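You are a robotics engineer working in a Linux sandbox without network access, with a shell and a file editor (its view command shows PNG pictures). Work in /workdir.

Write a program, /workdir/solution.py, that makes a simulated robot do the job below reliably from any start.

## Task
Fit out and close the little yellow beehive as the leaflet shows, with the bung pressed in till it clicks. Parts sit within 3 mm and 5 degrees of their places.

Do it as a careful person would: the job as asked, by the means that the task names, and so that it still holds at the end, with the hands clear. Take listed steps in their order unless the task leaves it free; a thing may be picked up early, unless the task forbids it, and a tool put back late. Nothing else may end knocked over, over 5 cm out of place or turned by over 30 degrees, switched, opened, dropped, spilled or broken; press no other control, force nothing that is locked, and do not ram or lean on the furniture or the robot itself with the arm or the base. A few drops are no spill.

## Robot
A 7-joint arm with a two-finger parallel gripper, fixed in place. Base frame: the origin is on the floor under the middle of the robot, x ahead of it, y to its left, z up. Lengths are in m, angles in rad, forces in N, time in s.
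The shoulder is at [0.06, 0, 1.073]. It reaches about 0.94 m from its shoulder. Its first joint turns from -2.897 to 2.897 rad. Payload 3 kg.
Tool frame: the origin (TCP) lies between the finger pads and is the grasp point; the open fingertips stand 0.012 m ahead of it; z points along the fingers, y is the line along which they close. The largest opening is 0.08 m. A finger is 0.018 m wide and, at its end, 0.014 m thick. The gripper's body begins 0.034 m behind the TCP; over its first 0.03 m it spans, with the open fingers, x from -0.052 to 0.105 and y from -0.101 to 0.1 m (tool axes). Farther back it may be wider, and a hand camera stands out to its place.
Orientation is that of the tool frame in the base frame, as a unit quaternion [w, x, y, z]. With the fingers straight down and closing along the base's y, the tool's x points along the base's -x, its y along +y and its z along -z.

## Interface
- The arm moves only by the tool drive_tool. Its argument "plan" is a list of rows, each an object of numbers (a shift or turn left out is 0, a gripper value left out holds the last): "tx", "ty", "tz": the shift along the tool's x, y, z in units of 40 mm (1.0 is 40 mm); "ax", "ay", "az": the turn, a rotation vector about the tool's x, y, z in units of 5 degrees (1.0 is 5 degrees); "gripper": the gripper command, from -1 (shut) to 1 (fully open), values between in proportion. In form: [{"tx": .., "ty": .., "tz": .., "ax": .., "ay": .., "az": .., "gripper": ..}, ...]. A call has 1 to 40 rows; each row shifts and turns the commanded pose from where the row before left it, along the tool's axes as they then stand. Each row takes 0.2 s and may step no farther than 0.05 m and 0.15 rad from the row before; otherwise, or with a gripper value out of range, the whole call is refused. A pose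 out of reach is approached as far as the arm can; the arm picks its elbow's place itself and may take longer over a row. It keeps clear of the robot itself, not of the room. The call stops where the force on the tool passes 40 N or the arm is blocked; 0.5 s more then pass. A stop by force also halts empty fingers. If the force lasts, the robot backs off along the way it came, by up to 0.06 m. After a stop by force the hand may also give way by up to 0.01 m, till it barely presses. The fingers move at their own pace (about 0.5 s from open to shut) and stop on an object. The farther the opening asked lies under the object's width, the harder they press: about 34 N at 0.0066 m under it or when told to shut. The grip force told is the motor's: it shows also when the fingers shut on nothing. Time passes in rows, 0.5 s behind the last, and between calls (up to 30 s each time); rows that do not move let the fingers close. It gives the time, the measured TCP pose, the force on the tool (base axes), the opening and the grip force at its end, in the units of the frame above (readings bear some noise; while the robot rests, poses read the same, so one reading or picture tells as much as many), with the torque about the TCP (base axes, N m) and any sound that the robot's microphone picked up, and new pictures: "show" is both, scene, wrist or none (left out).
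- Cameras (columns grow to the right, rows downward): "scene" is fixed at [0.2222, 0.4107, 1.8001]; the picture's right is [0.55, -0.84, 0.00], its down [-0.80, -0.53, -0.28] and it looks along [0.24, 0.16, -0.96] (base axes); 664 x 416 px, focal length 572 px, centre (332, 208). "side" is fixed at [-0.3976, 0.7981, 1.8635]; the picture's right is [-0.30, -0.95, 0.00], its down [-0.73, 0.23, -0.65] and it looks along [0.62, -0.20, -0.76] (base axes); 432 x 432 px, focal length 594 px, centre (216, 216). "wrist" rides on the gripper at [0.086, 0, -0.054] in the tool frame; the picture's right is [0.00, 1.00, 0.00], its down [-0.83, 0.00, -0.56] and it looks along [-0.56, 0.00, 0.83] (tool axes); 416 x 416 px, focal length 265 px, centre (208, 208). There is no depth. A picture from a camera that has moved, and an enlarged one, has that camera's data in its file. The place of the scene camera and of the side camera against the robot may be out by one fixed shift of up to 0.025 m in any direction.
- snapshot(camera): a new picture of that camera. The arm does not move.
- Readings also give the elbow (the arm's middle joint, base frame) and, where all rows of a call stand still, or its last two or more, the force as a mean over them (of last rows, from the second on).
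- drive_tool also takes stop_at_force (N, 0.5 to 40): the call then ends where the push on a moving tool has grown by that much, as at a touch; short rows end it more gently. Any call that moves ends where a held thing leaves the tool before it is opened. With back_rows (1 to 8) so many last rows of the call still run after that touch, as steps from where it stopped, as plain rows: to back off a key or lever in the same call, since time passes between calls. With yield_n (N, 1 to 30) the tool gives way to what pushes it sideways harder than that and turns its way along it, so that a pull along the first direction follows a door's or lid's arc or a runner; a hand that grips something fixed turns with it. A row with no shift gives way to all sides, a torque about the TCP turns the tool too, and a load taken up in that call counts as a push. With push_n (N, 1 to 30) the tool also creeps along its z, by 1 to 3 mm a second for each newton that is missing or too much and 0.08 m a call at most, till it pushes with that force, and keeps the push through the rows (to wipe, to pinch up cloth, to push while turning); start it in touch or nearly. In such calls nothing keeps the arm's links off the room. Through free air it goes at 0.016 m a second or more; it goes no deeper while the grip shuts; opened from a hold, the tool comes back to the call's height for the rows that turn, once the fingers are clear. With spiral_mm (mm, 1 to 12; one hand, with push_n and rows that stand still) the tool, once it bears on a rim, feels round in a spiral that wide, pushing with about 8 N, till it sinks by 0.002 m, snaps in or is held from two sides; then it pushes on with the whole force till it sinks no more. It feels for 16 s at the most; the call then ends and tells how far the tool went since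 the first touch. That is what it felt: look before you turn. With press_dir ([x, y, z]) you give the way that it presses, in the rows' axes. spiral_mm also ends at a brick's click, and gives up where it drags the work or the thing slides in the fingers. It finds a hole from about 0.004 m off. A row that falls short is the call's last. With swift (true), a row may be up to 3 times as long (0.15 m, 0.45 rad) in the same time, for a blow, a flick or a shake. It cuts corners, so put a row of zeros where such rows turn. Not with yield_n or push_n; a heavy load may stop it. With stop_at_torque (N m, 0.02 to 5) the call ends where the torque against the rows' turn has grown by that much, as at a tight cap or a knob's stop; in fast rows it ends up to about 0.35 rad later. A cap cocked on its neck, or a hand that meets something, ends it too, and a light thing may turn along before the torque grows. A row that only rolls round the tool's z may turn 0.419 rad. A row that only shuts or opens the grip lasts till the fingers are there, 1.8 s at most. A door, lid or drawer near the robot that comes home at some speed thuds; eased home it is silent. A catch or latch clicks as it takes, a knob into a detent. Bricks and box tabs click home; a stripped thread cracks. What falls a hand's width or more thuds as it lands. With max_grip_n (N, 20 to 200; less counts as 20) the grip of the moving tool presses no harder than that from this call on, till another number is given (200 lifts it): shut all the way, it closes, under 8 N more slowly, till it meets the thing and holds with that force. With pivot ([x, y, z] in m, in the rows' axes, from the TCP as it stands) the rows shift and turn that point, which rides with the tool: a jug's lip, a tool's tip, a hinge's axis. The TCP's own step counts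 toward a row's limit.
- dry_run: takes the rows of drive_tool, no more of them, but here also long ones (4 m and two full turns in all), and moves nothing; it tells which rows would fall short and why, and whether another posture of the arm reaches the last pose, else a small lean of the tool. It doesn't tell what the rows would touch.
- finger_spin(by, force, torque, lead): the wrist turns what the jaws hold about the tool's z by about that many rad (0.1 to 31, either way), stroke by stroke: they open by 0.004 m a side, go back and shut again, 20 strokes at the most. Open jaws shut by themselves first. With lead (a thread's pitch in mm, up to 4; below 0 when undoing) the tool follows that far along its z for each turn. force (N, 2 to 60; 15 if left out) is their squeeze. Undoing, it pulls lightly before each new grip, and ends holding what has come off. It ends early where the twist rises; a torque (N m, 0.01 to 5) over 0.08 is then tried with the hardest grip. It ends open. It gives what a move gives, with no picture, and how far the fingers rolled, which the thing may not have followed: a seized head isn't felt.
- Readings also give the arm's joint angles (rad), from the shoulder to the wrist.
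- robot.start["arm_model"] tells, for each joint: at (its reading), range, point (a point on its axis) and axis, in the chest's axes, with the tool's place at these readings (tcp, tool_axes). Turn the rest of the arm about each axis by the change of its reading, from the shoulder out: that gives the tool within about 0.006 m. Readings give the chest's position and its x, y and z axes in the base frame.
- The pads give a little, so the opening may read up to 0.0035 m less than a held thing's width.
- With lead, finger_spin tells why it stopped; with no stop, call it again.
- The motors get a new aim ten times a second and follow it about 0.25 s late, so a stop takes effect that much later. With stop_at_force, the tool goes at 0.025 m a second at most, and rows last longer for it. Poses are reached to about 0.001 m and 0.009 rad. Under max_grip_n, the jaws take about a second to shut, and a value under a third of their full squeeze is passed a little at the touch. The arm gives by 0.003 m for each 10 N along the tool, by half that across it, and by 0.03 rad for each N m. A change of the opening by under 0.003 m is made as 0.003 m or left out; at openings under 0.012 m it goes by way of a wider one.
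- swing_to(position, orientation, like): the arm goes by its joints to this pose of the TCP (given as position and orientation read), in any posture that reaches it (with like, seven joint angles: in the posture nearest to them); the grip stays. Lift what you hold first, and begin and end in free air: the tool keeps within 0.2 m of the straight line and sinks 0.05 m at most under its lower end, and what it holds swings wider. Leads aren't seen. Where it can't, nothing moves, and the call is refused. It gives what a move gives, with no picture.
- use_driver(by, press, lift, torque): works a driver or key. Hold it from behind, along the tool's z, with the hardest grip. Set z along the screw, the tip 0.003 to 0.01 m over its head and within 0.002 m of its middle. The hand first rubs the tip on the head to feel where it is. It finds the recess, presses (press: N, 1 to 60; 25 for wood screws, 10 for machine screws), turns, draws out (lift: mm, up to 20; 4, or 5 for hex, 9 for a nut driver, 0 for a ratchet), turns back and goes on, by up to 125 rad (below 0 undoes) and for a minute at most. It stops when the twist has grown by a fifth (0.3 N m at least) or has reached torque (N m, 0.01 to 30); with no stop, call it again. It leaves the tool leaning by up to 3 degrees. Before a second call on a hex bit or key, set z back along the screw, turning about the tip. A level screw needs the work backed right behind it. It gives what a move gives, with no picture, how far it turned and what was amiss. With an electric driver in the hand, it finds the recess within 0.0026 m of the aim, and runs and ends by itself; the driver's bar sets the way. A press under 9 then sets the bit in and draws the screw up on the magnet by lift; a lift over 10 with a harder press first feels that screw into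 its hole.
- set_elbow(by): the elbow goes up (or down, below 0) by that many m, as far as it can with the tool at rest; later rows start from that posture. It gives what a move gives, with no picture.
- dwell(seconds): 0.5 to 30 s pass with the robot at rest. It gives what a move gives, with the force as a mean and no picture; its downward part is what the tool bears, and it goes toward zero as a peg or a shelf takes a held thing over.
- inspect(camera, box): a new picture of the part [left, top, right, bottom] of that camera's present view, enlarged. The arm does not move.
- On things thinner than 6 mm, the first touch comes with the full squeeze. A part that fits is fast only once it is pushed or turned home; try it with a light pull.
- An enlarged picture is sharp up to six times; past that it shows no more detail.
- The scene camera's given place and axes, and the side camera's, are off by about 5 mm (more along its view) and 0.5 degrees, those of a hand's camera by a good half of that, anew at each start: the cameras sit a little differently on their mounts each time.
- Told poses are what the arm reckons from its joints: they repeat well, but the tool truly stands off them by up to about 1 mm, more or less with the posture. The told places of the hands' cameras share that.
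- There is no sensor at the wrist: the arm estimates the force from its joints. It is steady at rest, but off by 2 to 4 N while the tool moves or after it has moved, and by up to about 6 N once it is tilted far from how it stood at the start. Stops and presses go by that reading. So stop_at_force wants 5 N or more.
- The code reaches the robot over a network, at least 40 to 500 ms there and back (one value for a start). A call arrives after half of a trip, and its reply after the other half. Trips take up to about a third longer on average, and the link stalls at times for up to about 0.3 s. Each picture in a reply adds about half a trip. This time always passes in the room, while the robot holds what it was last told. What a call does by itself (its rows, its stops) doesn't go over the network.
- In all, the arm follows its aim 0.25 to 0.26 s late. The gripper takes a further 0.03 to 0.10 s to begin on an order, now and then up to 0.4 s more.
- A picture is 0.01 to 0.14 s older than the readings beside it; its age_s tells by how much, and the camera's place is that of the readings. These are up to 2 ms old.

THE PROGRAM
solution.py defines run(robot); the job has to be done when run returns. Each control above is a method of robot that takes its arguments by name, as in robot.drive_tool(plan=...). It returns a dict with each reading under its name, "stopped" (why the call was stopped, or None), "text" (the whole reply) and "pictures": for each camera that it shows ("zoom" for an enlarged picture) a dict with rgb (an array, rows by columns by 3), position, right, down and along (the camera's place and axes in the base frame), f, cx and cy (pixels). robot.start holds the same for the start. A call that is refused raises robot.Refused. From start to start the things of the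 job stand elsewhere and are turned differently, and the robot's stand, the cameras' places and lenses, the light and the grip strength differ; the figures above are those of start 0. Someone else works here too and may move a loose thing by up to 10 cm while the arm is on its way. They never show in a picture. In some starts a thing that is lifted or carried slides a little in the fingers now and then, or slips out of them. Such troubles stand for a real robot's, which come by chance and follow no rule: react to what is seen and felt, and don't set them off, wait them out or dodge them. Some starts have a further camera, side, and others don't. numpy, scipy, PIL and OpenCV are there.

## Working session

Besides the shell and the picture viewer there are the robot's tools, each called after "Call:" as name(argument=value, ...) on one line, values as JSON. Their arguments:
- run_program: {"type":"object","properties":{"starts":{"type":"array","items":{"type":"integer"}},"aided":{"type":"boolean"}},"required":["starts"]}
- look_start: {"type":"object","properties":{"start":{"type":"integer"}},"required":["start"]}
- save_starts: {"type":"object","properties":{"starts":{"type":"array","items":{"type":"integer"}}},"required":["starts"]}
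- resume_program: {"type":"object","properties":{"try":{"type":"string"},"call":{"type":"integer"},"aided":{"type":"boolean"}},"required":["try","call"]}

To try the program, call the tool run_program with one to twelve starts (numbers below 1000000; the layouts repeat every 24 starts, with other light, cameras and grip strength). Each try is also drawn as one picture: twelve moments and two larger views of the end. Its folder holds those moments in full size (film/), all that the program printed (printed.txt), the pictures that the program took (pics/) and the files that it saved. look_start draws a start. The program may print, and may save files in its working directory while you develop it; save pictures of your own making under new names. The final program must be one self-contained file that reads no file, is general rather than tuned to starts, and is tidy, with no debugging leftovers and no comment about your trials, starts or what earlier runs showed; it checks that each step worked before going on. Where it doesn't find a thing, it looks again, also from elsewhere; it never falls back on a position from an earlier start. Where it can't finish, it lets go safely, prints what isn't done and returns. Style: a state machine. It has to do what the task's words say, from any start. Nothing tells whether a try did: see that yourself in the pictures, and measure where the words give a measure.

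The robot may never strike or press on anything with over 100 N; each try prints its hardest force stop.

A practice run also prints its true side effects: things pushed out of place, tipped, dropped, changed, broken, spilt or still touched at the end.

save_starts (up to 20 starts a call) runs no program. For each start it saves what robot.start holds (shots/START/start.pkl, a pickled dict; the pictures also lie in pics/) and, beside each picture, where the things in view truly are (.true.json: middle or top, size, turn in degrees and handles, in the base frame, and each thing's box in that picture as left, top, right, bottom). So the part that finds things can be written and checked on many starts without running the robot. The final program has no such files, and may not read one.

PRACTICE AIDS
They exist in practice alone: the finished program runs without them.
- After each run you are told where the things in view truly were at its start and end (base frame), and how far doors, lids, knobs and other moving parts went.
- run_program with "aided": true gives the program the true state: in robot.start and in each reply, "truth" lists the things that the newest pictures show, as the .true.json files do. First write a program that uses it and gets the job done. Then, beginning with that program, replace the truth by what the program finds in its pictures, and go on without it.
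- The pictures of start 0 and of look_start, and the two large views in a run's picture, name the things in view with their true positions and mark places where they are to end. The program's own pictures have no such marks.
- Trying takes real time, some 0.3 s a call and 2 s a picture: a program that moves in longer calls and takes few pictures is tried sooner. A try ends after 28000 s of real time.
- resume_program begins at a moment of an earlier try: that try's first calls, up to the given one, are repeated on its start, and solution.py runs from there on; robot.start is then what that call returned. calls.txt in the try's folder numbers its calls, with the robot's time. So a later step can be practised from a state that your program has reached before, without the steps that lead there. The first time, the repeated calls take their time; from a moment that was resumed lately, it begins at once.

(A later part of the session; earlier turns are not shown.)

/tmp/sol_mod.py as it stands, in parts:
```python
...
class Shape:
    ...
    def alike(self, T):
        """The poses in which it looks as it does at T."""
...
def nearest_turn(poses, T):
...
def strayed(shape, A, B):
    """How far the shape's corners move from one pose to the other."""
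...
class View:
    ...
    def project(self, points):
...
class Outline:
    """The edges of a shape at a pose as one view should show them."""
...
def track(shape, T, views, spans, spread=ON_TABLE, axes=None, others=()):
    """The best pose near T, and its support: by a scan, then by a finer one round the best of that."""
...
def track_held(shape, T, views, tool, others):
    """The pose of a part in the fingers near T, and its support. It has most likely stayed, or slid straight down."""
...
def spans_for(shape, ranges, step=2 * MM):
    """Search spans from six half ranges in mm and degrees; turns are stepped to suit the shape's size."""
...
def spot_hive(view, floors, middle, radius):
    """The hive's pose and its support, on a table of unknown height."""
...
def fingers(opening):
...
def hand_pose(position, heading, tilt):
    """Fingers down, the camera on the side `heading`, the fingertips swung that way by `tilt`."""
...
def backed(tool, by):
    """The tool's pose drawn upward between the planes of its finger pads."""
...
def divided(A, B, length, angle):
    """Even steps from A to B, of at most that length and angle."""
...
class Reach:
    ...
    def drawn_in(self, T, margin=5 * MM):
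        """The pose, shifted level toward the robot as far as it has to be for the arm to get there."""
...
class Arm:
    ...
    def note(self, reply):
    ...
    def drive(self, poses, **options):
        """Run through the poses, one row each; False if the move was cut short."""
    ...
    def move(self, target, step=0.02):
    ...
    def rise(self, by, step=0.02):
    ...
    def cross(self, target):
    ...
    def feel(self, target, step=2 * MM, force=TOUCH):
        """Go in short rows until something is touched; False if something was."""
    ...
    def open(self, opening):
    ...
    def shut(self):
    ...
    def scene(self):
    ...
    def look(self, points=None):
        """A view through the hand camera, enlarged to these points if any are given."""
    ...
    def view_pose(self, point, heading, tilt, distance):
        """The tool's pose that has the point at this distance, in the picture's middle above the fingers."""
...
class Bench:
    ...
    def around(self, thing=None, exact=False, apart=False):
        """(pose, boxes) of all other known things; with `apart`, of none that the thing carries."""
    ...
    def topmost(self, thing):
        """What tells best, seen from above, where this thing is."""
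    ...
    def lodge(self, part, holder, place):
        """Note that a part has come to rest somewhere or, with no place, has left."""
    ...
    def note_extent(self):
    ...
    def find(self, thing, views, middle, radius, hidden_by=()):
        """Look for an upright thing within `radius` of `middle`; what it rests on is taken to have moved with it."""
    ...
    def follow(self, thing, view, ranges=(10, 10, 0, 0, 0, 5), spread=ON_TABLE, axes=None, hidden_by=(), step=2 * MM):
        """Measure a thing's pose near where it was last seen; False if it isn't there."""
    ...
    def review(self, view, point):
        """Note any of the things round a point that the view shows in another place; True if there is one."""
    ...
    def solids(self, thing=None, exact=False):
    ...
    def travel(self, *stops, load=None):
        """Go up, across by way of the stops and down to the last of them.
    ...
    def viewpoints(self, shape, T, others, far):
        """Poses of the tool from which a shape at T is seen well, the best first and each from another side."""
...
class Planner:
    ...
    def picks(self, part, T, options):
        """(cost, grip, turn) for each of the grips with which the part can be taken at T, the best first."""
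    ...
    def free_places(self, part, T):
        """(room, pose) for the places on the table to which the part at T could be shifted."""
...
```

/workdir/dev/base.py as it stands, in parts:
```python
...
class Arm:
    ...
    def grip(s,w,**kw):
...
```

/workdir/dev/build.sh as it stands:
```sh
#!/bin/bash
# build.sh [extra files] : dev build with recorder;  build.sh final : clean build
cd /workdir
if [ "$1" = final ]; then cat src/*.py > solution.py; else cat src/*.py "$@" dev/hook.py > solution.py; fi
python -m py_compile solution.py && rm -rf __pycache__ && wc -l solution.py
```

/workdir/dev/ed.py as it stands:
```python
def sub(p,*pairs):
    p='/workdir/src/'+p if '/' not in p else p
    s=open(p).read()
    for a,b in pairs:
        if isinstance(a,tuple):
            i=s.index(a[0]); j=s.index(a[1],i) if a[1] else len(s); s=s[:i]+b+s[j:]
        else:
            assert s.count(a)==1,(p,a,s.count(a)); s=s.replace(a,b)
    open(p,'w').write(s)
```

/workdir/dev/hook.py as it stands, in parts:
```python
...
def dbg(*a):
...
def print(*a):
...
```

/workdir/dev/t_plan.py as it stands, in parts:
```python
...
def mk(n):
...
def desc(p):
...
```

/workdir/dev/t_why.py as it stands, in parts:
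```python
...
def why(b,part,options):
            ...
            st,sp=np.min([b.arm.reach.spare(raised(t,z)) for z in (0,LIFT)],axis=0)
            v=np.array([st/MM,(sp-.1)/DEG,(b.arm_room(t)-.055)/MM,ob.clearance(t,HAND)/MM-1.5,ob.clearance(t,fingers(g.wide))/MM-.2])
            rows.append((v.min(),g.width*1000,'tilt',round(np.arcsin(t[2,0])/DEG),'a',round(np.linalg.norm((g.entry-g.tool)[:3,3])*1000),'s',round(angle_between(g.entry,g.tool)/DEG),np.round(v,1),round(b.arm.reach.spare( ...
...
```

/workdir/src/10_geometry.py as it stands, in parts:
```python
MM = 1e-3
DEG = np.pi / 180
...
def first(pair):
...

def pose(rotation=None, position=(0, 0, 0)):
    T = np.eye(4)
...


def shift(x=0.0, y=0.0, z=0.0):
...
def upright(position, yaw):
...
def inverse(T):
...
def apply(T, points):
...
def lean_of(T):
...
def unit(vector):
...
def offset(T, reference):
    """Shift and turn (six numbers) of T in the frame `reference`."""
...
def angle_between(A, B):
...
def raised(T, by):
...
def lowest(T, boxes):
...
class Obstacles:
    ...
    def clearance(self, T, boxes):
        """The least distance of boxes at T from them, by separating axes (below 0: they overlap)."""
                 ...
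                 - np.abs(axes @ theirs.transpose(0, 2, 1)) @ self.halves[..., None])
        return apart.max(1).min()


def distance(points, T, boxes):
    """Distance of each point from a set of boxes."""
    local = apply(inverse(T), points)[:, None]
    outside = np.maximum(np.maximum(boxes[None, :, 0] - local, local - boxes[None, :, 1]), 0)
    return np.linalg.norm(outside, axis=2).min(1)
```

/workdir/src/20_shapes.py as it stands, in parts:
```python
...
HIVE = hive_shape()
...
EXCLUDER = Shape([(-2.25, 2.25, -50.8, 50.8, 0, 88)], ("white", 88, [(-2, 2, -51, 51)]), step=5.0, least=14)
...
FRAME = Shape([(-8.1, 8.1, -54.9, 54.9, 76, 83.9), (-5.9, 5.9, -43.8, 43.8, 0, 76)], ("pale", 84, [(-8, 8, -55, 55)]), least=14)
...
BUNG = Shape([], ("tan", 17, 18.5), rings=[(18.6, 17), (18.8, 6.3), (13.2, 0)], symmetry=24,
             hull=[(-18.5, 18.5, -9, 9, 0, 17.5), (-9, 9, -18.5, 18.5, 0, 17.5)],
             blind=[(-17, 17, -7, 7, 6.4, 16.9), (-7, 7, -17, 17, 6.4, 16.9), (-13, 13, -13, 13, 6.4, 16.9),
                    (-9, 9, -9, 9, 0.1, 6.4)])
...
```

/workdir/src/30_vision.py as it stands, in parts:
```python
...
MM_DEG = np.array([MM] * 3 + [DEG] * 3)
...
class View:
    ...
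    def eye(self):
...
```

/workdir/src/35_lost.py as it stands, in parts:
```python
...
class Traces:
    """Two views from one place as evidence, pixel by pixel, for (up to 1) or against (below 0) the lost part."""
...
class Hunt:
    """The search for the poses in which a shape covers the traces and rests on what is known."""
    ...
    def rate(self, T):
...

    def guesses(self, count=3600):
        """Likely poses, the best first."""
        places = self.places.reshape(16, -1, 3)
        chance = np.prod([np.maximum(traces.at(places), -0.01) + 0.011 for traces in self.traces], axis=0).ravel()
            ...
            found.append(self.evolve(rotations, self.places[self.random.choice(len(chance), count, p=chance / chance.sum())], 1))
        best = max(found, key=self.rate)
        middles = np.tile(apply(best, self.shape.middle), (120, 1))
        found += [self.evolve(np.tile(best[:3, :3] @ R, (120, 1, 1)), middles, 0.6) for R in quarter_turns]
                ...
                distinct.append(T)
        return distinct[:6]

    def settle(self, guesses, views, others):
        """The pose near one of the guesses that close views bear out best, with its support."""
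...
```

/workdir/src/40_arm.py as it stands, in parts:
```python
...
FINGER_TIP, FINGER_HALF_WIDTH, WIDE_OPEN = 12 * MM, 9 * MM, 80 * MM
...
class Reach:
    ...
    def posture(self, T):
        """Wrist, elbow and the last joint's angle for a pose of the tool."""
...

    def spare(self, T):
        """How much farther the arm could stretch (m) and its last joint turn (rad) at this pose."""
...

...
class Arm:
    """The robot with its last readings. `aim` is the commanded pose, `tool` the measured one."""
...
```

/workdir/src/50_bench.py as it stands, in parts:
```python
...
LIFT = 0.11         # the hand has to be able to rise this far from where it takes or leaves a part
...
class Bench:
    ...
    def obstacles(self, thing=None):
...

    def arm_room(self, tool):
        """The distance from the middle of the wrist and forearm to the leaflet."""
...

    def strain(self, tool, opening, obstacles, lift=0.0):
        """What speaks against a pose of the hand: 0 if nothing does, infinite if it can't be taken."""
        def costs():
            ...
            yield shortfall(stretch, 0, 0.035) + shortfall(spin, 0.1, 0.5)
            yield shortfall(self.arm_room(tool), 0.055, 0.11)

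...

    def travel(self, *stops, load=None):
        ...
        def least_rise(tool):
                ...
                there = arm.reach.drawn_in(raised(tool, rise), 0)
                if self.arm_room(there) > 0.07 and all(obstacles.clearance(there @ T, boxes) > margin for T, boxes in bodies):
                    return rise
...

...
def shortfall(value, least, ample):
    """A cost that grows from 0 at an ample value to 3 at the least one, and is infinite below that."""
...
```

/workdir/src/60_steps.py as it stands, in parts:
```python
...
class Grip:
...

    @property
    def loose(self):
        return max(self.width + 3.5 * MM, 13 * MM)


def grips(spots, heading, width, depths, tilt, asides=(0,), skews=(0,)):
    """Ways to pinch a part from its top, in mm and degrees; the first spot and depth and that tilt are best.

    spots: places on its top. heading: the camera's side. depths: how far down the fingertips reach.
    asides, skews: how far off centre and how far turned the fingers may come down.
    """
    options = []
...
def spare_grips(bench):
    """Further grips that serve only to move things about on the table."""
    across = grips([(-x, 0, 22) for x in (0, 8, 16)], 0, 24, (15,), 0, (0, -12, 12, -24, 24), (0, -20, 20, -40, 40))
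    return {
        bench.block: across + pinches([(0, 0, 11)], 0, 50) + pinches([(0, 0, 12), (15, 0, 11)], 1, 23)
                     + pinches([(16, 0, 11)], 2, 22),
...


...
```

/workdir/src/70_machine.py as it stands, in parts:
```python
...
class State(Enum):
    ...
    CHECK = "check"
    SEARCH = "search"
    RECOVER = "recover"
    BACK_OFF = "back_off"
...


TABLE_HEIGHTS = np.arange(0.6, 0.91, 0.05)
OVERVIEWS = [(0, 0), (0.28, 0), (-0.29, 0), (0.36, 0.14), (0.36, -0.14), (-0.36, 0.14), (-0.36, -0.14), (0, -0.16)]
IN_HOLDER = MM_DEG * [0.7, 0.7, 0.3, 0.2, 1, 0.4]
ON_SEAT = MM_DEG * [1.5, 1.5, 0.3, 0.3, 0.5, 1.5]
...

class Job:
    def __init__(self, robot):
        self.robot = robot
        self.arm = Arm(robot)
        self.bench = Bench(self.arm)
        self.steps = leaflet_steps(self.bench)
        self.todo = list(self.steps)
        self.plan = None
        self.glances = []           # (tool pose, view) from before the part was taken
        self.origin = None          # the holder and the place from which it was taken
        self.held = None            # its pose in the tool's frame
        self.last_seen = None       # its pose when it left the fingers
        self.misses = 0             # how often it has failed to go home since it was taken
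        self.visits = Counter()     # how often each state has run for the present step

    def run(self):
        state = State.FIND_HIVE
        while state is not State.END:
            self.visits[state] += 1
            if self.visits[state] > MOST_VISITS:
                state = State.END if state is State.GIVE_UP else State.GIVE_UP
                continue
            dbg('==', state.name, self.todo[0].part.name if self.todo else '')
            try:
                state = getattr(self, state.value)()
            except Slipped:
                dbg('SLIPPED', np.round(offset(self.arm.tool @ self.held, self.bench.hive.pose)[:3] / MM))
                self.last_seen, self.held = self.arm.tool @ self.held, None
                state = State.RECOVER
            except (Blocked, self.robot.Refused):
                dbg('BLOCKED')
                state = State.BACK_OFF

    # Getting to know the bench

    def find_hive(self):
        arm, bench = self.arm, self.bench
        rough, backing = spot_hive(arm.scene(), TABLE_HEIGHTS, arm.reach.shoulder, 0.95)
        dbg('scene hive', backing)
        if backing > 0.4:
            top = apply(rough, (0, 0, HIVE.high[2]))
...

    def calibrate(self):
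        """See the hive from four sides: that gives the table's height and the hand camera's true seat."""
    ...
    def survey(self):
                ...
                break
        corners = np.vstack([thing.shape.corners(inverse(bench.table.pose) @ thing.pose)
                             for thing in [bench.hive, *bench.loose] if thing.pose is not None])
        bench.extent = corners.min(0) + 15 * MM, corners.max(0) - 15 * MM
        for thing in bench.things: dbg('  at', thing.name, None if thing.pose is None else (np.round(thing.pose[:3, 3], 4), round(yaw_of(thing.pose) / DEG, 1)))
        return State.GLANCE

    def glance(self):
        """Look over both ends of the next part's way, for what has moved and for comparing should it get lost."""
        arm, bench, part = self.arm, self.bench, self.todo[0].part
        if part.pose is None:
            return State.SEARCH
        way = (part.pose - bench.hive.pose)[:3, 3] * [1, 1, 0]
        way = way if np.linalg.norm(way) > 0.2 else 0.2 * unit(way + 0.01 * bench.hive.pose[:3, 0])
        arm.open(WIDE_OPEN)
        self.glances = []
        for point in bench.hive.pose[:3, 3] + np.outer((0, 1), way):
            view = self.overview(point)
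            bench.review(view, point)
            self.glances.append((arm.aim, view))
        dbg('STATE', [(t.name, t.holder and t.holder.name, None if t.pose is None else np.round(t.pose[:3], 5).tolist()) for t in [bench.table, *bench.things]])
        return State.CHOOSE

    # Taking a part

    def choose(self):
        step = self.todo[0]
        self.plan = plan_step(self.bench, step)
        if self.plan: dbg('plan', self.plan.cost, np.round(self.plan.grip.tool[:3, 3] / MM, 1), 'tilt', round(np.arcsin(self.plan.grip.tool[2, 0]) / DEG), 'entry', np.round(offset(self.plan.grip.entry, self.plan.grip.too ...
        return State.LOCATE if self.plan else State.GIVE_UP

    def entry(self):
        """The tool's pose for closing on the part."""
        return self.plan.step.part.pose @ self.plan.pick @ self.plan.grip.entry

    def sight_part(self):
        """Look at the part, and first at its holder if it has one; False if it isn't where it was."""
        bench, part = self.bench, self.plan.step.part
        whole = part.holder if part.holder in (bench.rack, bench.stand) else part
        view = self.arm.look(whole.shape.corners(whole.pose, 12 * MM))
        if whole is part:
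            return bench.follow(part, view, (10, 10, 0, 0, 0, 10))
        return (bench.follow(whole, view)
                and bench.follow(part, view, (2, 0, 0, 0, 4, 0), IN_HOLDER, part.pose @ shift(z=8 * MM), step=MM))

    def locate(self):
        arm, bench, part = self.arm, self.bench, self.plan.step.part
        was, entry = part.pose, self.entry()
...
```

```bash
cd /workdir/dev; python - <<'E'
from ed import sub
sub('60_steps.py',
('''(0, -20, 20, -40, 40))
''','''(0, -20, 20, -40, 40))
    along = grips([(0, 0, 22)], 90, 50, (15,), 20, (0,), (-8, 8, -16, 16, -24, 24))
'''),
("bench.block: across + pinches","bench.block: across + along + pinches"),
('''

    @property
    def loose(self):
        return max(self.width + 3.5 * MM, 13 * MM)
''','''

    @property
    def loose(self):
        return max(self.width + 3.5 * MM, 13 * MM)

    def holds(self, opening):
        """Whether the shut fingers stand as far apart as they should on the part, which may have stayed askew."""
        askew = 20 * MM * np.sin(angle_between(self.entry, self.tool))
        return max(self.width - 4.5 * MM, 2 * MM) < opening < self.width + askew + 2.5 * MM
'''),
)
sub('70_machine.py',
('''    SEARCH = "search"
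''','''    SLIPPED = "slipped"
    SEARCH = "search"
'''),
(('TABLE_HEIGHTS = ','OVERVIEWS ='),'''TABLE_HEIGHTS = np.arange(0.6, 0.91, 0.05)
SWEEP = np.array([0, -35, 35, -70, 70]) * DEG      # bearings, from the first one, from which to look for the hive
'''),
(('class Job:','    def calibrate('),'''class Job:
    def __init__(self, robot):
        self.robot = robot
        self.arm = Arm(robot)
        self.home = self.arm.aim
        self.bench = Bench(self.arm)
        self.todo = leaflet_steps(self.bench)
        self.planner = Planner(self.bench, self.todo)
        self.plan = None
        self.glances = []           # (tool pose, view) from before the part was taken
        self.former = None          # the part's pose in those views
        self.origin = None          # the step that would put it back where it was taken
        self.held = None            # its pose in the tool's frame
        self.last_seen = None       # its pose when it left the fingers
        self.misses = 0             # how often it has failed to go home since it was taken
        self.clicked = False        # whether the bung has been heard to click since it was taken
        self.visits = Counter()     # how often each state has run for the present step

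    def run(self):
        state = State.FIND_HIVE
        while state is not State.END:
            self.visits[state] += 1
            if self.visits[state] > MOST_VISITS:
                state = State.END if state is State.GIVE_UP else State.GIVE_UP
                continue
            dbg('==', state.name, self.todo[0].part.name if self.todo else '')
            try:
                state = getattr(self, state.value)()
            except Slipped:
                dbg('SLIPPED', np.round(offset(self.arm.tool @ self.held, self.bench.hive.pose)[:3] / MM))
                self.let_go()
                state = State.SLIPPED
            except (Blocked, self.robot.Refused):
                dbg('BLOCKED')
                state = State.BACK_OFF

    @property
    def part(self):
        return self.todo[0].part

    # Getting to know the bench

    def find_hive(self):
        """Find the hive roughly in a wide view, then exactly from close by. Each new try is made from elsewhere."""
        arm, bench, tries = self.arm, self.bench, self.visits[State.FIND_HIVE] - 1
        if tries:
            bearing = arm.reach.bearing(self.home[:3, 3]) + SWEEP[tries % len(SWEEP)]
            lookout = hand_pose(apply(upright(arm.reach.shoulder, bearing), (0.42, 0, 0.16)), bearing, 45 * DEG)
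            arm.rise(lookout[2, 3] - arm.aim[2, 3])
            arm.cross(lookout)
        rough, backing = max((spot_hive(view, TABLE_HEIGHTS, arm.reach.shoulder, 0.95)
                              for view in [arm.scene()] + ([arm.look()] if tries else [])), key=second)
        dbg('scene hive', backing)
        if backing > 0.4:
            top = apply(rough, (0, 0, HIVE.high[2]))
            arm.rise(rough[2, 3] + 0.36 - arm.aim[2, 3])
            arm.cross(arm.view_pose(top, arm.reach.bearing(top) + np.pi, 0, 0.31))
            T, backing = spot_hive(arm.look(), rough[2, 3] + np.arange(-0.04, 0.041, 0.02), top, 0.12)
            dbg('wrist hive', backing)
            if backing > 0.75:
                bench.table.pose, bench.hive.place = T, np.eye(4)
                return State.CALIBRATE
        return State.FIND_HIVE

'''),
(("        corners = np.vstack([thing.shape.corners(inverse(bench.table.pose)","        for thing in bench.things: dbg"),"        bench.note_extent()\n"),
(("    def glance(self):",None),'''    def glance(self):
        """Look over both ends of the next part's way, for what has moved and for comparing should it get lost."""
        arm, bench, part = self.arm, self.bench, self.part
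        if part.pose is None:
            return State.SEARCH
        way = (part.pose - bench.hive.pose)[:3, 3] * [1, 1, 0]
        way = way if np.linalg.norm(way) > 0.2 else 0.2 * unit(way + 0.01 * bench.hive.pose[:3, 0])
        arm.open(WIDE_OPEN)
        self.glances = []
        for point in bench.hive.pose[:3, 3] + np.outer((0, 1), way):
            view = self.overview(point)
            bench.review(view, point)
            self.glances.append((arm.aim, view))
        self.former = part.pose
        dbg('STATE', [(t.name, t.holder and t.holder.name, None if t.pose is None else np.round(t.pose[:3], 5).tolist()) for t in [bench.table, *bench.things]])
        return State.CHOOSE

    # Taking a part

    def choose(self):
        """Plan the next step; if a neighbour leaves no room for it, that is shifted first."""
        step = self.todo[0]
        self.plan = self.planner.plan(step)
        if self.plan: dbg('plan', self.plan.cost, np.round(self.plan.grip.tool[:3, 3] / MM, 1), 'tilt', round(np.arcsin(self.entry()[2, 0]) / DEG), 'entry', np.round(offset(self.plan.grip.entry, self.plan.grip.tool) / MM_DEG), 'drop', self.plan.drop, *(['STAGING', np.round(offset(self.plan.step.goal, self.bench.hive.pose) / MM_DEG), 'lean', lean_of(self.plan.step.goal @ self.plan.place) / DEG] if self.plan.step is not step else []))
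        if self.plan:
            return State.LOCATE
        aside = step.base is not self.bench.table and self.planner.clearing(step)
        if not aside:
            return State.GIVE_UP
        dbg('CLEARING!', aside.part.name, np.round(offset(aside.goal, aside.part.pose) / MM_DEG))
        if aside.part in self.bench.holders and strayed(aside.part.shape, aside.goal, aside.part.pose) > 0.038:
            self.todo.insert(1, replace(aside, seat=aside.part.place))
        self.todo.insert(0, aside)
        return State.GLANCE

    def entry(self):
        """The tool's pose for closing on the part."""
        return self.part.pose @ self.plan.pick @ self.plan.grip.entry

    def over_part(self, by):
        """The same with the fingertips drawn back to this far over the part."""
        entry = self.entry()
        top = self.part.shape.corners(self.part.pose)[:, 2].max()
        return self.arm.reach.drawn_in(backed(entry, min(top - lowest(entry, fingers(0)), 0.04) + by), 0)

    def sight_part(self):
        """Look at the part, and first at its holder if it has one; False if it isn't where it was."""
        bench, part = self.bench, self.part
        whole = part.holder if part.holder in bench.holders else part
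        view = self.arm.look(whole.shape.corners(whole.pose, 12 * MM))
        if whole is part:
            return bench.follow(part, view, (10, 10, 0, 0, 0, 10))
        return (bench.follow(whole, view)
                and bench.follow(part, view, (2, 0, 0, 0, 4, 0), IN_HOLDER, part.pose @ shift(z=8 * MM), step=MM))

    def locate(self):
        arm, bench, part = self.arm, self.bench, self.part
        was, over = part.pose, self.over_part(0.05)
        bench.travel(arm.reach.drawn_in(raised(over, max(bench.floor + 0.17 - over[2, 3], 0))))
        if bench.review(arm.look(), was[:3, 3]):
            return State.GLANCE
        arm.open(self.plan.grip.wide)
        if not self.sight_part():
            return State.SEARCH
        return State.GRASP if strayed(part.shape, was, part.pose) < 7 * MM else State.CHOOSE

    def grasp(self):
        arm, bench, plan, part = self.arm, self.bench, self.plan, self.part
        if not arm.feel(self.over_part(12 * MM), 5 * MM, 10) or not self.sight_part():
            return State.SEARCH
        arm.move(self.over_part(12 * MM))
        arm.settle(self.entry())
        dbg('at grasp', np.round(offset(arm.tool, self.entry()) / MM_DEG, 2), arm.force)
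        if arm.tool[2, 3] > self.entry()[2, 3] + 2 * MM:
            return State.LOCATE if self.visits[State.GRASP] % 3 else State.RECOVER
        arm.shut()
        dbg('shut', arm.width / MM, np.round(offset(arm.tool, self.entry()) / MM_DEG, 2), arm.force)
        if not plan.grip.holds(arm.width):
            arm.open(plan.grip.wide)
            return State.LOCATE if self.visits[State.GRASP] % 3 else State.RECOVER
        self.held, arm.load, self.misses = inverse(plan.grip.tool), arm.width, 0
        self.clicked &= part is not bench.bung
        self.origin = replace(plan.step, base=part.holder, seat=part.place, halts=plan.step.halts[:1])
        bench.lodge(part, None, None)
        arm.rise(20 * MM, 5 * MM)
        return State.CARRY

    # Seating it

    def over_seat(self, place):
        """The tool's pose that has the held part at this place (mm) from its seat."""
        step = self.plan.step
        return shift(*step.base.pose[:3, :3] @ place * MM) @ step.goal @ self.plan.place @ inverse(self.held)

    def from_seat(self):
        """Where (mm) the held part is, seen from its seat."""
        step = self.plan.step
        return (self.arm.tool @ self.held - step.goal @ self.plan.place)[:3, 3] @ step.base.pose[:3, :3] / MM

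    def height(self):
        return self.from_seat()[2]

    def carry(self):
        """Take the part to its first halt; a frame goes along the middle of the frame holder and of the hive."""
        arm, bench, step = self.arm, self.bench, self.plan.step
        there, stops = self.over_seat(step.halts[0]), []
        if (np.linalg.norm(self.from_seat()[:2]) < 8 and self.height() < step.halts[0][2]
                and angle_between(there, arm.aim) < 8 * DEG):
            return State.INSERT
        if self.part.shape is FRAME and {self.origin.base, step.base} == {bench.rack, bench.hive}:
            for holder, tool, other in ((self.origin.base, arm.aim, there), (step.base, there, arm.aim)):
                here, far = (offset(T, holder.pose)[0] for T in (tool, other))
                stops.append(shift(*holder.pose[:3, 0] * (np.sign(far) * holder.shape.high[0] - here)) @ tool)
        bench.travel(*stops, there, load=(self.held, self.part.shape.hull))
        return State.INSERT

    def sight_held(self):
        """Measure how the part sits in the fingers; gives the wide one of the views taken for that."""
        arm, shape = self.arm, self.part.shape
        corners = shape.corners(self.held, 5 * MM)
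        near_end = apply(arm.tool, corners[corners[:, 0] > corners[:, 0].max() - 0.06])
        views = [arm.look()] + ([arm.look(near_end)] if shape.radius < 0.1 else [])
        T, backing = track_held(shape, arm.tool @ self.held, views, arm.tool, self.bench.around(exact=True))
        dbg('HELD1' if strayed(shape, T, arm.tool @ self.held) > 2 * MM else 'held', backing, np.round(offset(inverse(arm.tool) @ T @ self.plan.grip.tool, np.eye(4)) / MM_DEG, 1))
        if backing > 0.5:
            self.held = inverse(arm.tool) @ T
        return views[0]

    def sight_base(self, base, view):
        """Measure where a seat's base stands, if the view shows enough of it; False if it isn't there."""
        bench = self.bench
        hidden_by = [] if self.held is None else [(self.arm.tool @ self.held, self.part.shape.hull)]
        if base is bench.table:
            return True
        seen = Outline(base.shape, base.pose, view, [*bench.around(base), *hidden_by]).share_seen
        if seen < 0.13 or bench.follow(base, view, (8, 8, 0, 0, 0, 3), BENEATH, hidden_by=hidden_by):
            return True
        return seen < 0.4

    def line_up(self, halt):
        """Bring the part to this place before its seat, looking at both; False if that fails."""
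        for _ in range(3):
            before = self.over_seat(halt)
            if not self.arm.feel(before, 4 * MM) or not self.sight_base(self.plan.step.base, self.sight_held()):
                return False
            if np.abs(offset(self.over_seat(halt), before) / MM_DEG).max() < 2.5:
                break
        return True

    def lower(self, nudge):
        """Feel the part down onto its seat, or as far as the fingers can go; False if it hasn't got there."""
        arm, plan, step = self.arm, self.plan, self.plan.step
        sag = (arm.tool @ inverse(plan.grip.tool) - arm.tool @ self.held)[2, 3]
        last = (plan.drop - sag) / MM if plan.drop else -12
        free = arm.settle(self.over_seat((*nudge, max(step.mouth, last))))
        dbg('mouth', free, np.round(offset(arm.tool @ self.held, step.goal @ plan.place) / MM_DEG, 1))
        if free and last < step.mouth:
            free = arm.feel(raised(arm.aim, (last - self.height()) * MM))
        dbg('down', free, np.round(offset(arm.tool @ self.held, step.goal @ plan.place) / MM_DEG, 1), arm.force)
        if plan.drop:
            return self.height() < last + 3
        if free or self.height() > step.slack:
            self.sight_held()
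        return -8 < self.height() < step.slack

    def insert(self):
        arm, step = self.arm, self.plan.step
        arm.heard = ""
        halts = [halt for halt in step.halts if halt[2] < self.height() + 10] or step.halts[-1:]
        if all(self.line_up(halt) for halt in halts) and self.lower(NUDGES[self.misses]):
            return State.PRESS if self.part is self.bench.bung and step is self.todo[0] else State.RELEASE
        dbg('INSERT FAILED', self.height())
        return self.retry()

    def retry(self):
        """Draw the part back from its seat for another try."""
        height, halt = self.height(), min(halt[2] for halt in self.plan.step.halts)
        self.arm.rise(max(halt - height, 6) * MM, 5 * MM)
        self.misses += 1
        return State.INSERT if self.misses < len(NUDGES) else State.PUT_BACK

    def press(self):
        arm = self.arm
        for force in (26, 37):
            if "snap" not in arm.heard:
                arm.feel(raised(arm.aim, -(self.height() + 14) * MM), MM, force)
                arm.note(self.robot.dwell(seconds=0.5))
                dbg('pressed', self.height(), arm.force, arm.heard)
        self.clicked = "snap" in arm.heard
        return State.RELEASE if self.clicked else self.retry()

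    def let_go(self):
        self.last_seen, self.held = self.arm.tool @ self.held @ inverse(self.plan.pick), None

    def release(self):
        arm, plan, step = self.arm, self.plan, self.plan.step
        if not plan.drop:
            arm.move(raised(pose(arm.aim[:3, :3], arm.tool[:3, 3]), 0.4 * MM))
        arm.open(max(plan.grip.loose, arm.width + 3.5 * MM))
        self.let_go()
        self.bench.lodge(step.part, step.base, step.seat)
        arm.rise(LIFT, 0.012)
        if step is self.todo[0]:
            return State.CHECK
        return State.RECOVER if lean_of(self.last_seen) > 7 * DEG else State.GLANCE

    def close_views(self, T, base):
        """Views of the part, at about T, from one side after another; the base shows how they fit together."""
        arm, bench, shape = self.arm, self.bench, self.part.shape
        points = np.vstack([shape.corners(T, 25 * MM)] + ([] if base is bench.table else [base.shape.corners(base.pose)]))
        for count, tool in enumerate(bench.viewpoints(shape, T, bench.around(self.part, True), 0.17 + shape.radius)[:3]):
            bench.travel(tool)
            view, was = arm.look(points), base.pose
            self.sight_base(base, view)
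            if count:
                view.camera, base.pose = was @ inverse(base.pose) @ view.camera, was
            yield view

    def seated(self, T):
        """Whether the part is on its seat if this is its pose."""
        step, shape = self.todo[0], self.part.shape
        miss = np.abs(offset(nearest_turn(shape.alike(T), step.goal), step.goal))
        if step.base is self.bench.table:
            return np.all(miss < 3 * TOLERANCE)
        return np.all(miss[:5] < TOLERANCE[:5]) and self.clicked if shape is BUNG else np.all(miss < TOLERANCE)

    def next_step(self):
        self.todo.pop(0)
        self.visits.clear()
        return State.GLANCE if self.todo else State.FINISH

    def check(self):
        """Look at the part until the views together tell a pose on its seat from the best one off it."""
        step, part, views = self.todo[0], self.part, []
        for view in self.close_views(step.goal, step.base):
            views.append(view)
            others = self.bench.around(part, True, apart=True)
            on_seat = track(part.shape, step.goal, views, spans_for(part.shape, (3, 3, 0, 0, 0, 2), MM), ON_SEAT,
                            others=others)
            rival = track(part.shape, raised(step.goal, 5 * MM), views, spans_for(part.shape, (6, 4, 4, 5, 0, 2)),
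                          OFF_SEAT, others=others)
            dbg('CHECK', part.name, on_seat[1], np.round(offset(on_seat[0], step.goal) / MM_DEG, 1), 'rival', rival[1], np.round(offset(rival[0], step.goal) / MM_DEG, 1))
            T, backing = on_seat if on_seat[1] > rival[1] - 0.035 * len(views) else rival
            if backing > 0.8 - 0.07 * len(views) and self.seated(T) and len(views) > bool(self.plan.drop):
                part.pose = T
                return self.next_step()
        dbg('OFFSEAT!')
        return State.RECOVER

    # Troubles

    def slipped(self):
        """A part that slips out just over the place where it came from has most likely dropped back."""
        self.arm.rise(0.06, 0.012)
        if strayed(self.part.shape, self.last_seen, self.origin.goal) < 0.03 and lean_of(self.origin.goal) < 5 * DEG:
            self.bench.lodge(self.part, self.origin.base, self.origin.seat)
            return State.CHOOSE
        return State.RECOVER

    def search(self):
        """Look for an upright part round where it was last seen, then all over the bench."""
        bench, part = self.bench, self.part
        thing = part.holder if part.holder in bench.holders else part
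        points = [apply(bench.table.pose, (x, y, 0)) for x, y in OVERVIEWS]
        if thing.pose is not None:
            was = thing.pose
            points.insert(0, was[:3, 3] * [1, 1, 0] + [0, 0, bench.floor])
            if not self.visits[State.RECOVER] > self.visits[State.SEARCH] and (
                    self.visits[State.SEARCH] % 2 == 0 or lean_of(was) > 5 * DEG or was[2, 3] > bench.floor + 5 * MM):
                return State.RECOVER
        for point in points if thing.shape not in (FRAME, EXCLUDER) else ():
            if thing.holder is not bench.table:
                bench.lodge(thing, bench.table, None)
            if bench.find(thing, [self.overview(point)], point, 0.3):
                return State.GLANCE
        return State.RECOVER if self.glances and self.visits[State.RECOVER] < 4 else State.GIVE_UP

    def recover(self):
        """Find a part that has got away, in whatever posture, from what has changed since the glances."""
        arm, bench, step, part = self.arm, self.bench, self.todo[0], self.part
        expected = [T for T in (part.pose, step.goal, self.former) if T is not None]
        bench.lodge(part, None, None)
        traces = []
        for tool, before in self.glances:
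            arm.rise(tool[2, 3] - arm.aim[2, 3])
            arm.cross(tool)
            arm.open(WIDE_OPEN)
            traces.append(Traces(before, arm.look(), bench.solids(exact=True), (self.former, part.shape.hull)))
        hunt = Hunt(part.shape, traces, bench.solids(exact=True), (self.former + bench.hive.pose)[:3, 3] / 2)
        for _ in range(3):
            guesses = hunt.guesses(expected)
            middle = apply(guesses[0], part.shape.middle)
            base = bench.topmost(bench.hive) if distance(middle[None], bench.hive.pose, HIVE.hull)[0] < 0.05 else bench.table
            T, backing = hunt.settle(guesses, list(self.close_views(guesses[0], base)), bench.around(exact=True))
            dbg('FOUND!', backing, hunt.rate(T), np.round(offset(T, bench.hive.pose) / MM_DEG, 1), 'middle', apply(T, part.shape.middle), 'lean', lean_of(T) / DEG)
            if backing > 0.55:
                return self.note_found(nearest_turn(part.shape.alike(T), self.former), base)
            hunt.rule_out(middle)
        return State.SEARCH

    def note_found(self, T, base):
        step, part = self.todo[0], self.part
        if self.seated(T):
            self.bench.lodge(part, step.base, inverse(step.base.pose) @ T)
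            return self.next_step()
        if self.origin and self.origin.part is part and self.origin.base in self.bench.holders:
            if strayed(part.shape, T, self.origin.goal) < 4 * MM:
                base, T = self.origin.base, self.origin.goal
        self.bench.lodge(part, base, inverse(base.pose) @ T)
        return State.GLANCE

    def back_off(self):
        self.arm.drive(divided(self.arm.aim, self.arm.reach.drawn_in(raised(self.arm.aim, 0.04), 0), 8 * MM, 0.1))
        if self.bench.extent is None:
            return State.FIND_HIVE
        return State.PUT_BACK if self.held is not None else State.GLANCE if self.todo else State.END

    def put_back(self):
        """Return the part to where it came from, so as to have the hand and its camera free."""
        if self.plan.step is self.origin:
            return State.GIVE_UP
        self.plan, self.misses = replace(self.plan, step=self.origin, place=self.plan.pick, drop=0.0), 0
        return State.CARRY

    # Ending

    def give_up(self):
        arm = self.arm
        if self.held is not None:
            arm.feel(raised(arm.aim, self.bench.floor - arm.aim[2, 3]), 4 * MM)
            arm.open(self.plan.grip.loose)
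            self.let_go()
        print("Not done:", ", ".join(step.part.name for step in self.todo))
        return State.FINISH

    def finish(self):
        if self.bench.table.pose is not None:
            self.arm.rise(self.bench.floor + 0.3 - self.arm.aim[2, 3])
        return State.END


def run(robot):
    Job(robot).run()
'''))
sub('10_geometry.py',("def pose(rotation","def second(pair):\n    return pair[1]\n\n\ndef pose(rotation"))
sub('35_lost.py',
('''    def guesses(self, count=3600):
        """Likely poses, the best first."""
''','''    def rule_out(self, point):
        for traces in self.traces:
            radius = self.shape.radius * traces.view.f / np.linalg.norm(point - traces.view.eye)
            cv2.circle(traces.evidence, traces.view.project(point).astype(int).tolist(), int(radius), -0.4, -1)

    def guesses(self, expected, count=3600):
        """Likely poses of one place, the best first; the expected poses are tried too."""
'''),
('''        best = max(found, key=self.rate)
''','''        best = max(found + expected, key=self.rate)
'''),
('''        return distinct[:6]
''','''        return [T for T in distinct[:6] + expected
                if np.linalg.norm(apply(T, self.shape.middle) - middles[0]) < self.shape.radius] or [best]
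'''))
E
python t_plan.py 5 30 34 32 4
```

```text
5 entrance block NONE|boar 12 a11 s0(2.0)|bung 0(0.4)|roof 8(0.4) 16.7
30 entrance block NONE|boar 12(0.2)|bung 0(0.4)|roof 8(0.5) 9.3
34 bloc -6 TO w23 [-200.   25.] y45 lean0/0(3.3)|bloc 20(3.5)|boar 4(0.4)|bung 16(1.5)|roof 16(0.5) 4.8
32 bloc 24 a0 s-20 TO w24 [275. -75.] y45 lean0/0(2.5)|bloc 32(0.5)|boar 16(1.9)|bung 0(0.4)|roof 8(0.5) 4.5
4 bloc 8 TO w50 [-150. -100.] y90 lean0/0(0.9)|bloc 20(3.0)|boar 8(0.6)|bung -8(2.7)|roof 8(0.3) 12.2
```

```bash
cd /workdir/dev; cat > t_x.py <<'E'
from t_why import *
for n in (5,30):
    b=mk(n); steps=leaflet_steps(b); P=Planner(b,steps)
    for st in steps[:6]: b.lodge(st.part,st.base,st.seat)
    st=steps[6]
    home=b.rack.pose; pl=list(P.free_places(b.rack,b.rack.pose))
    for T in [None]+[T for _,T in pl]:
        if T is None: b.rack.place=None
        else: b.rack.pose=T
        w=P.picks(b.block,b.block.pose,P.handles[b.block]); p=w and P.plan(st)
        print(T is None or np.round(offset(T,home)[:2]/MM),len(w),w and round(w[0][0],1),p and desc(p))
    b.rack.pose=home@shift(-.025,-.025); why(b,b.block,P.handles[b.block])
E
python t_x.py
```

```text
True 5 4.9 bloc 48 a1 s-24 TO w50 [225.  50.] y0 lean0/0(6.2)
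[-25. -25.] 0 [] []
[-25.   0.] 0 [] []
[  0. -25.] 0 [] []
[0. 0.] 0 [] []
[ 25. -25.] 0 [] []
[25.  0.] 0 [] []
[  50. -100.] 0 [] []
[ 50. -75.] 0 [] []
[ 50. -50.] 0 [] []
[ 50. -25.] 0 [] []
[50.  0.] 0 [] []
[75.  0.] 0 [] []
(50.0, 'tilt', 32, 'a', 1, 's', 24, array([ -9.9,  26.3, 223.8,  -9.6,   6.8]), -10)
(24.0, 'tilt', 36, 'a', 2, 's', 40, array([-10.5,  66.8, 196.3,  -9.6,   6.8]), -10)
(50.0, 'tilt', 32, 'a', 11, 's', 0, array([ -9.1, -10.5, 258.7,  -6.8,  12.8]), -9)
(50.0, 'tilt', 32, 'a', 11, 's', 0, array([-10.1, -10.6, 257.2,  -6.8,   8.8]), -10)
(50.0, 'tilt', 48, 'a', 1, 's', 16, array([-10.7,   0.1, 262.5,  -8.2,   6.8]), -11)
(50.0, 'tilt', 32, 'a', 11, 's', 0, array([-10.9, -10.2, 257.4,  -6.8,  12.8]), -11)
(50.0, 'tilt', 48, 'a', 11, 's', 0, array([  4.3, -11.4, 240.2,  -6.8,   8.8]), 4)
(50.0, 'tilt', 48, 'a', 11, 's', 0, array([  5.4, -11.7, 241.4,  -6.8,  12.8]), 5)
True 28 2.8 bloc 44 a1 s24 TO w50 [225.  50.] y0 lean0/0(3.1)
[-25. -25.] 5 9.9 bloc 32 a2 s-40 TO w24 [   0. -150.] y45 lean0/0(10.5)
[-25.  -0.] 0 [] []
[  0. -25.] 0 [] []
[0. 0.] 0 [] []
[ 25. -25.] 0 [] []
[25.  0.] 0 [] []
(24.0, 'tilt', 48, 'a', 3, 's', 40, array([  4. ,  28.2, 171.6,   0.6,   6.8]), 4)
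(24.0, 'tilt', 32, 'a', 2, 's', 40, array([  0.8,  16.3, 150. ,   0.6,   6.8]), 1)
(24.0, 'tilt', 40, 'a', 3, 's', 40, array([  3.4,  22.3, 161.1,   0.6,   6.8]), 3)
(24.0, 'tilt', 44, 'a', 3, 's', 40, array([  3.9,  25.3, 166.5,   0.6,   6.8]), 4)
(24.0, 'tilt', 36, 'a', 2, 's', 40, array([  2.4,  19.3, 155.7,   0.6,   6.8]), 2)
(24.0, 'tilt', 28, 'a', 2, 's', 40, array([ -1.2,  13.4, 144. ,   0.6,   6.8]), -1)
(24.0, 'tilt', -16, 'a', 1, 's', 40, array([ -0.7, 131.1, 108.3,  -1.4,   6.8]), -1)
(24.0, 'tilt', -12, 'a', 1, 's', 40, array([ 2. , 74.9, 93. , -1.5,  6.8]), 2)
```

```bash
cd /workdir/dev; python - <<'E'
from ed import sub
sub('10_geometry.py',('''        return apart.max(1).min()
''','''        return apart.max(1).min()

    def distance(self, points):
        """The least distance of the points from them."""
        local = (points - self.middles[:, None]) @ self.axes.transpose(0, 2, 1)
        return np.linalg.norm(np.maximum(np.abs(local) - self.halves[:, None], 0), axis=2).min()
'''))
sub('40_arm.py',('''    def spare(self, T):''','''    def core(self, T):
        """Points inside the wrist and the forearm, which are about 0.05 m thicker than these."""
        wrist, elbow, _ = self.posture(T)
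        side = 0.05 * unit(np.cross(T[:3, 2], elbow - wrist))
        line = np.linspace(wrist, elbow, 9)
        return np.vstack([line, line[:4] + side, line[:4] - side])

    def spare(self, T):'''))
sub('50_bench.py',(('    def arm_room(','    def strain('),''),
("yield shortfall(self.arm_room(tool), 0.055, 0.11)","yield shortfall(obstacles.distance(self.arm.reach.core(tool)), 0.055, 0.11)"),
("if self.arm_room(there) > 0.07 and all(obstacles.clearance(there @ T, boxes) > margin for T, boxes in bodies):",
"if (all(obstacles.clearance(there @ T, boxes) > margin for T, boxes in bodies)\n                        and obstacles.distance(arm.reach.core(there)) > 0.07):"))
sub('/workdir/dev/t_why.py',("b.arm_room(t)","ob.distance(b.arm.reach.core(t))"))
E
python t_plan.py
```

```text
0 excl 8(0.4)|feed 8(0.3)|1 4 drop14(1.6)|2 0(1.0)|3 -4(1.2)|4 -8 drop14(2.8)|bloc 32(0.5)|boar 12 a11 s0(2.5)|bung 0(0.4)|roof 8(0.4) 3.9
2 excl 12(0.1)|feed 8(0.3)|1 8 drop14(1.2)|2 8(0.6)|3 8(1.1)|4 -8 drop14(2.8)|bloc 32(0.5)|boar 16(1.9)|bung 0(0.8)|roof 8(0.4) 3.9
4 excl 12(0.2)|feed 24(3.8)|1 4 drop14(1.3)|2 0(0.5)|3 0(0.5)|4 4 drop14(1.9)|bloc 8 TO w50 [-150. -100.] y90 lean0/0(0.9)|bloc 20(3.0)|boar 8(0.6)|bung -8(2.7)|roof 8(0.3) 14.8
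5 excl 8(0.3)|feed 8(0.4)|1 8 drop14(1.4)|2 4(1.0)|3 0(1.2)|4 -4 drop14(2.7)|entrance block NONE|boar 12 a11 s0(2.0)|bung 0(0.4)|roof 8(0.4) 20.4
7 excl 12(0.6)|feed 8(0.2)|1 8 drop14(1.6)|2 12(0.8)|3 12(0.8)|4 8 drop14(2.2)|bloc 32(0.5)|boar 4(0.2)|bung 0(0.4)|roof 8(0.4) 4.5
9 excl 12(0.5)|feed 0(0.7)|1 8 drop14(1.6)|2 4(0.9)|3 -4(1.1)|4 -8 drop14(2.9)|bloc 40(1.7)|boar 0(0.4)|bung 0(0.4)|roof 12(0.4) 3.6
11 excl 12(0.6)|feed 8(0.3)|1 8 drop14(1.1)|2 8(0.4)|3 8(0.6)|4 8 drop14(2.4)|bloc 28(2.3)|boar 8(0.8)|bung -12(1.9)|roof 8(0.4) 2.9
25 excl 12(0.1)|feed 8(0.4)|1 4 drop14(1.2)|2 0(0.5)|3 4(0.6)|4 4 drop14(2.2)|bloc 24(4.5)|boar 12(0.8)|bung 0(0.6)|roof 12(0.3) 3.5
27 excl 12(0.1)|feed 8(0.3)|1 8 drop14(1.1)|2 8(0.4)|3 4(0.7)|4 8 drop14(2.3)|bloc 32(0.7)|boar 12(0.6)|bung 16(2.7)|roof 8(0.4) 4.0
30 excl 12(0.2)|feed 8(0.3)|1 8 drop14(1.1)|2 8(0.3)|3 8(0.5)|4 4 drop14(2.3)|entrance block NONE|boar 12(0.2)|bung 0(0.4)|roof 8(0.5) 10.9
32 excl 12(0.0)|feed 20(2.5)|1 8 drop14(1.3)|2 8(0.9)|3 -8(1.4)|4 -12 drop14(3.0)|bloc 24 a0 s-20 TO w24 [275. -75.] y45 lean0/0(2.5)|bloc 32(0.5)|boar 16(1.9)|bung 0(0.4)|roof 8(0.5) 6.0
34 excl 12(0.0)|feed 12(0.4)|1 4 drop14(1.2)|2 0(0.5)|3 0(0.6)|4 12 drop14(2.2)|bloc -16 a0 s20 TO w24 [-225.   25.] y0 lean0/0(2.2)|bloc 20(2.8)|boar 0(0.4)|bung 16(1.5)|roof 16(0.5) 7.7
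```

```bash
cd /workdir; dev/build.sh
```

```text
1971 solution.py
```

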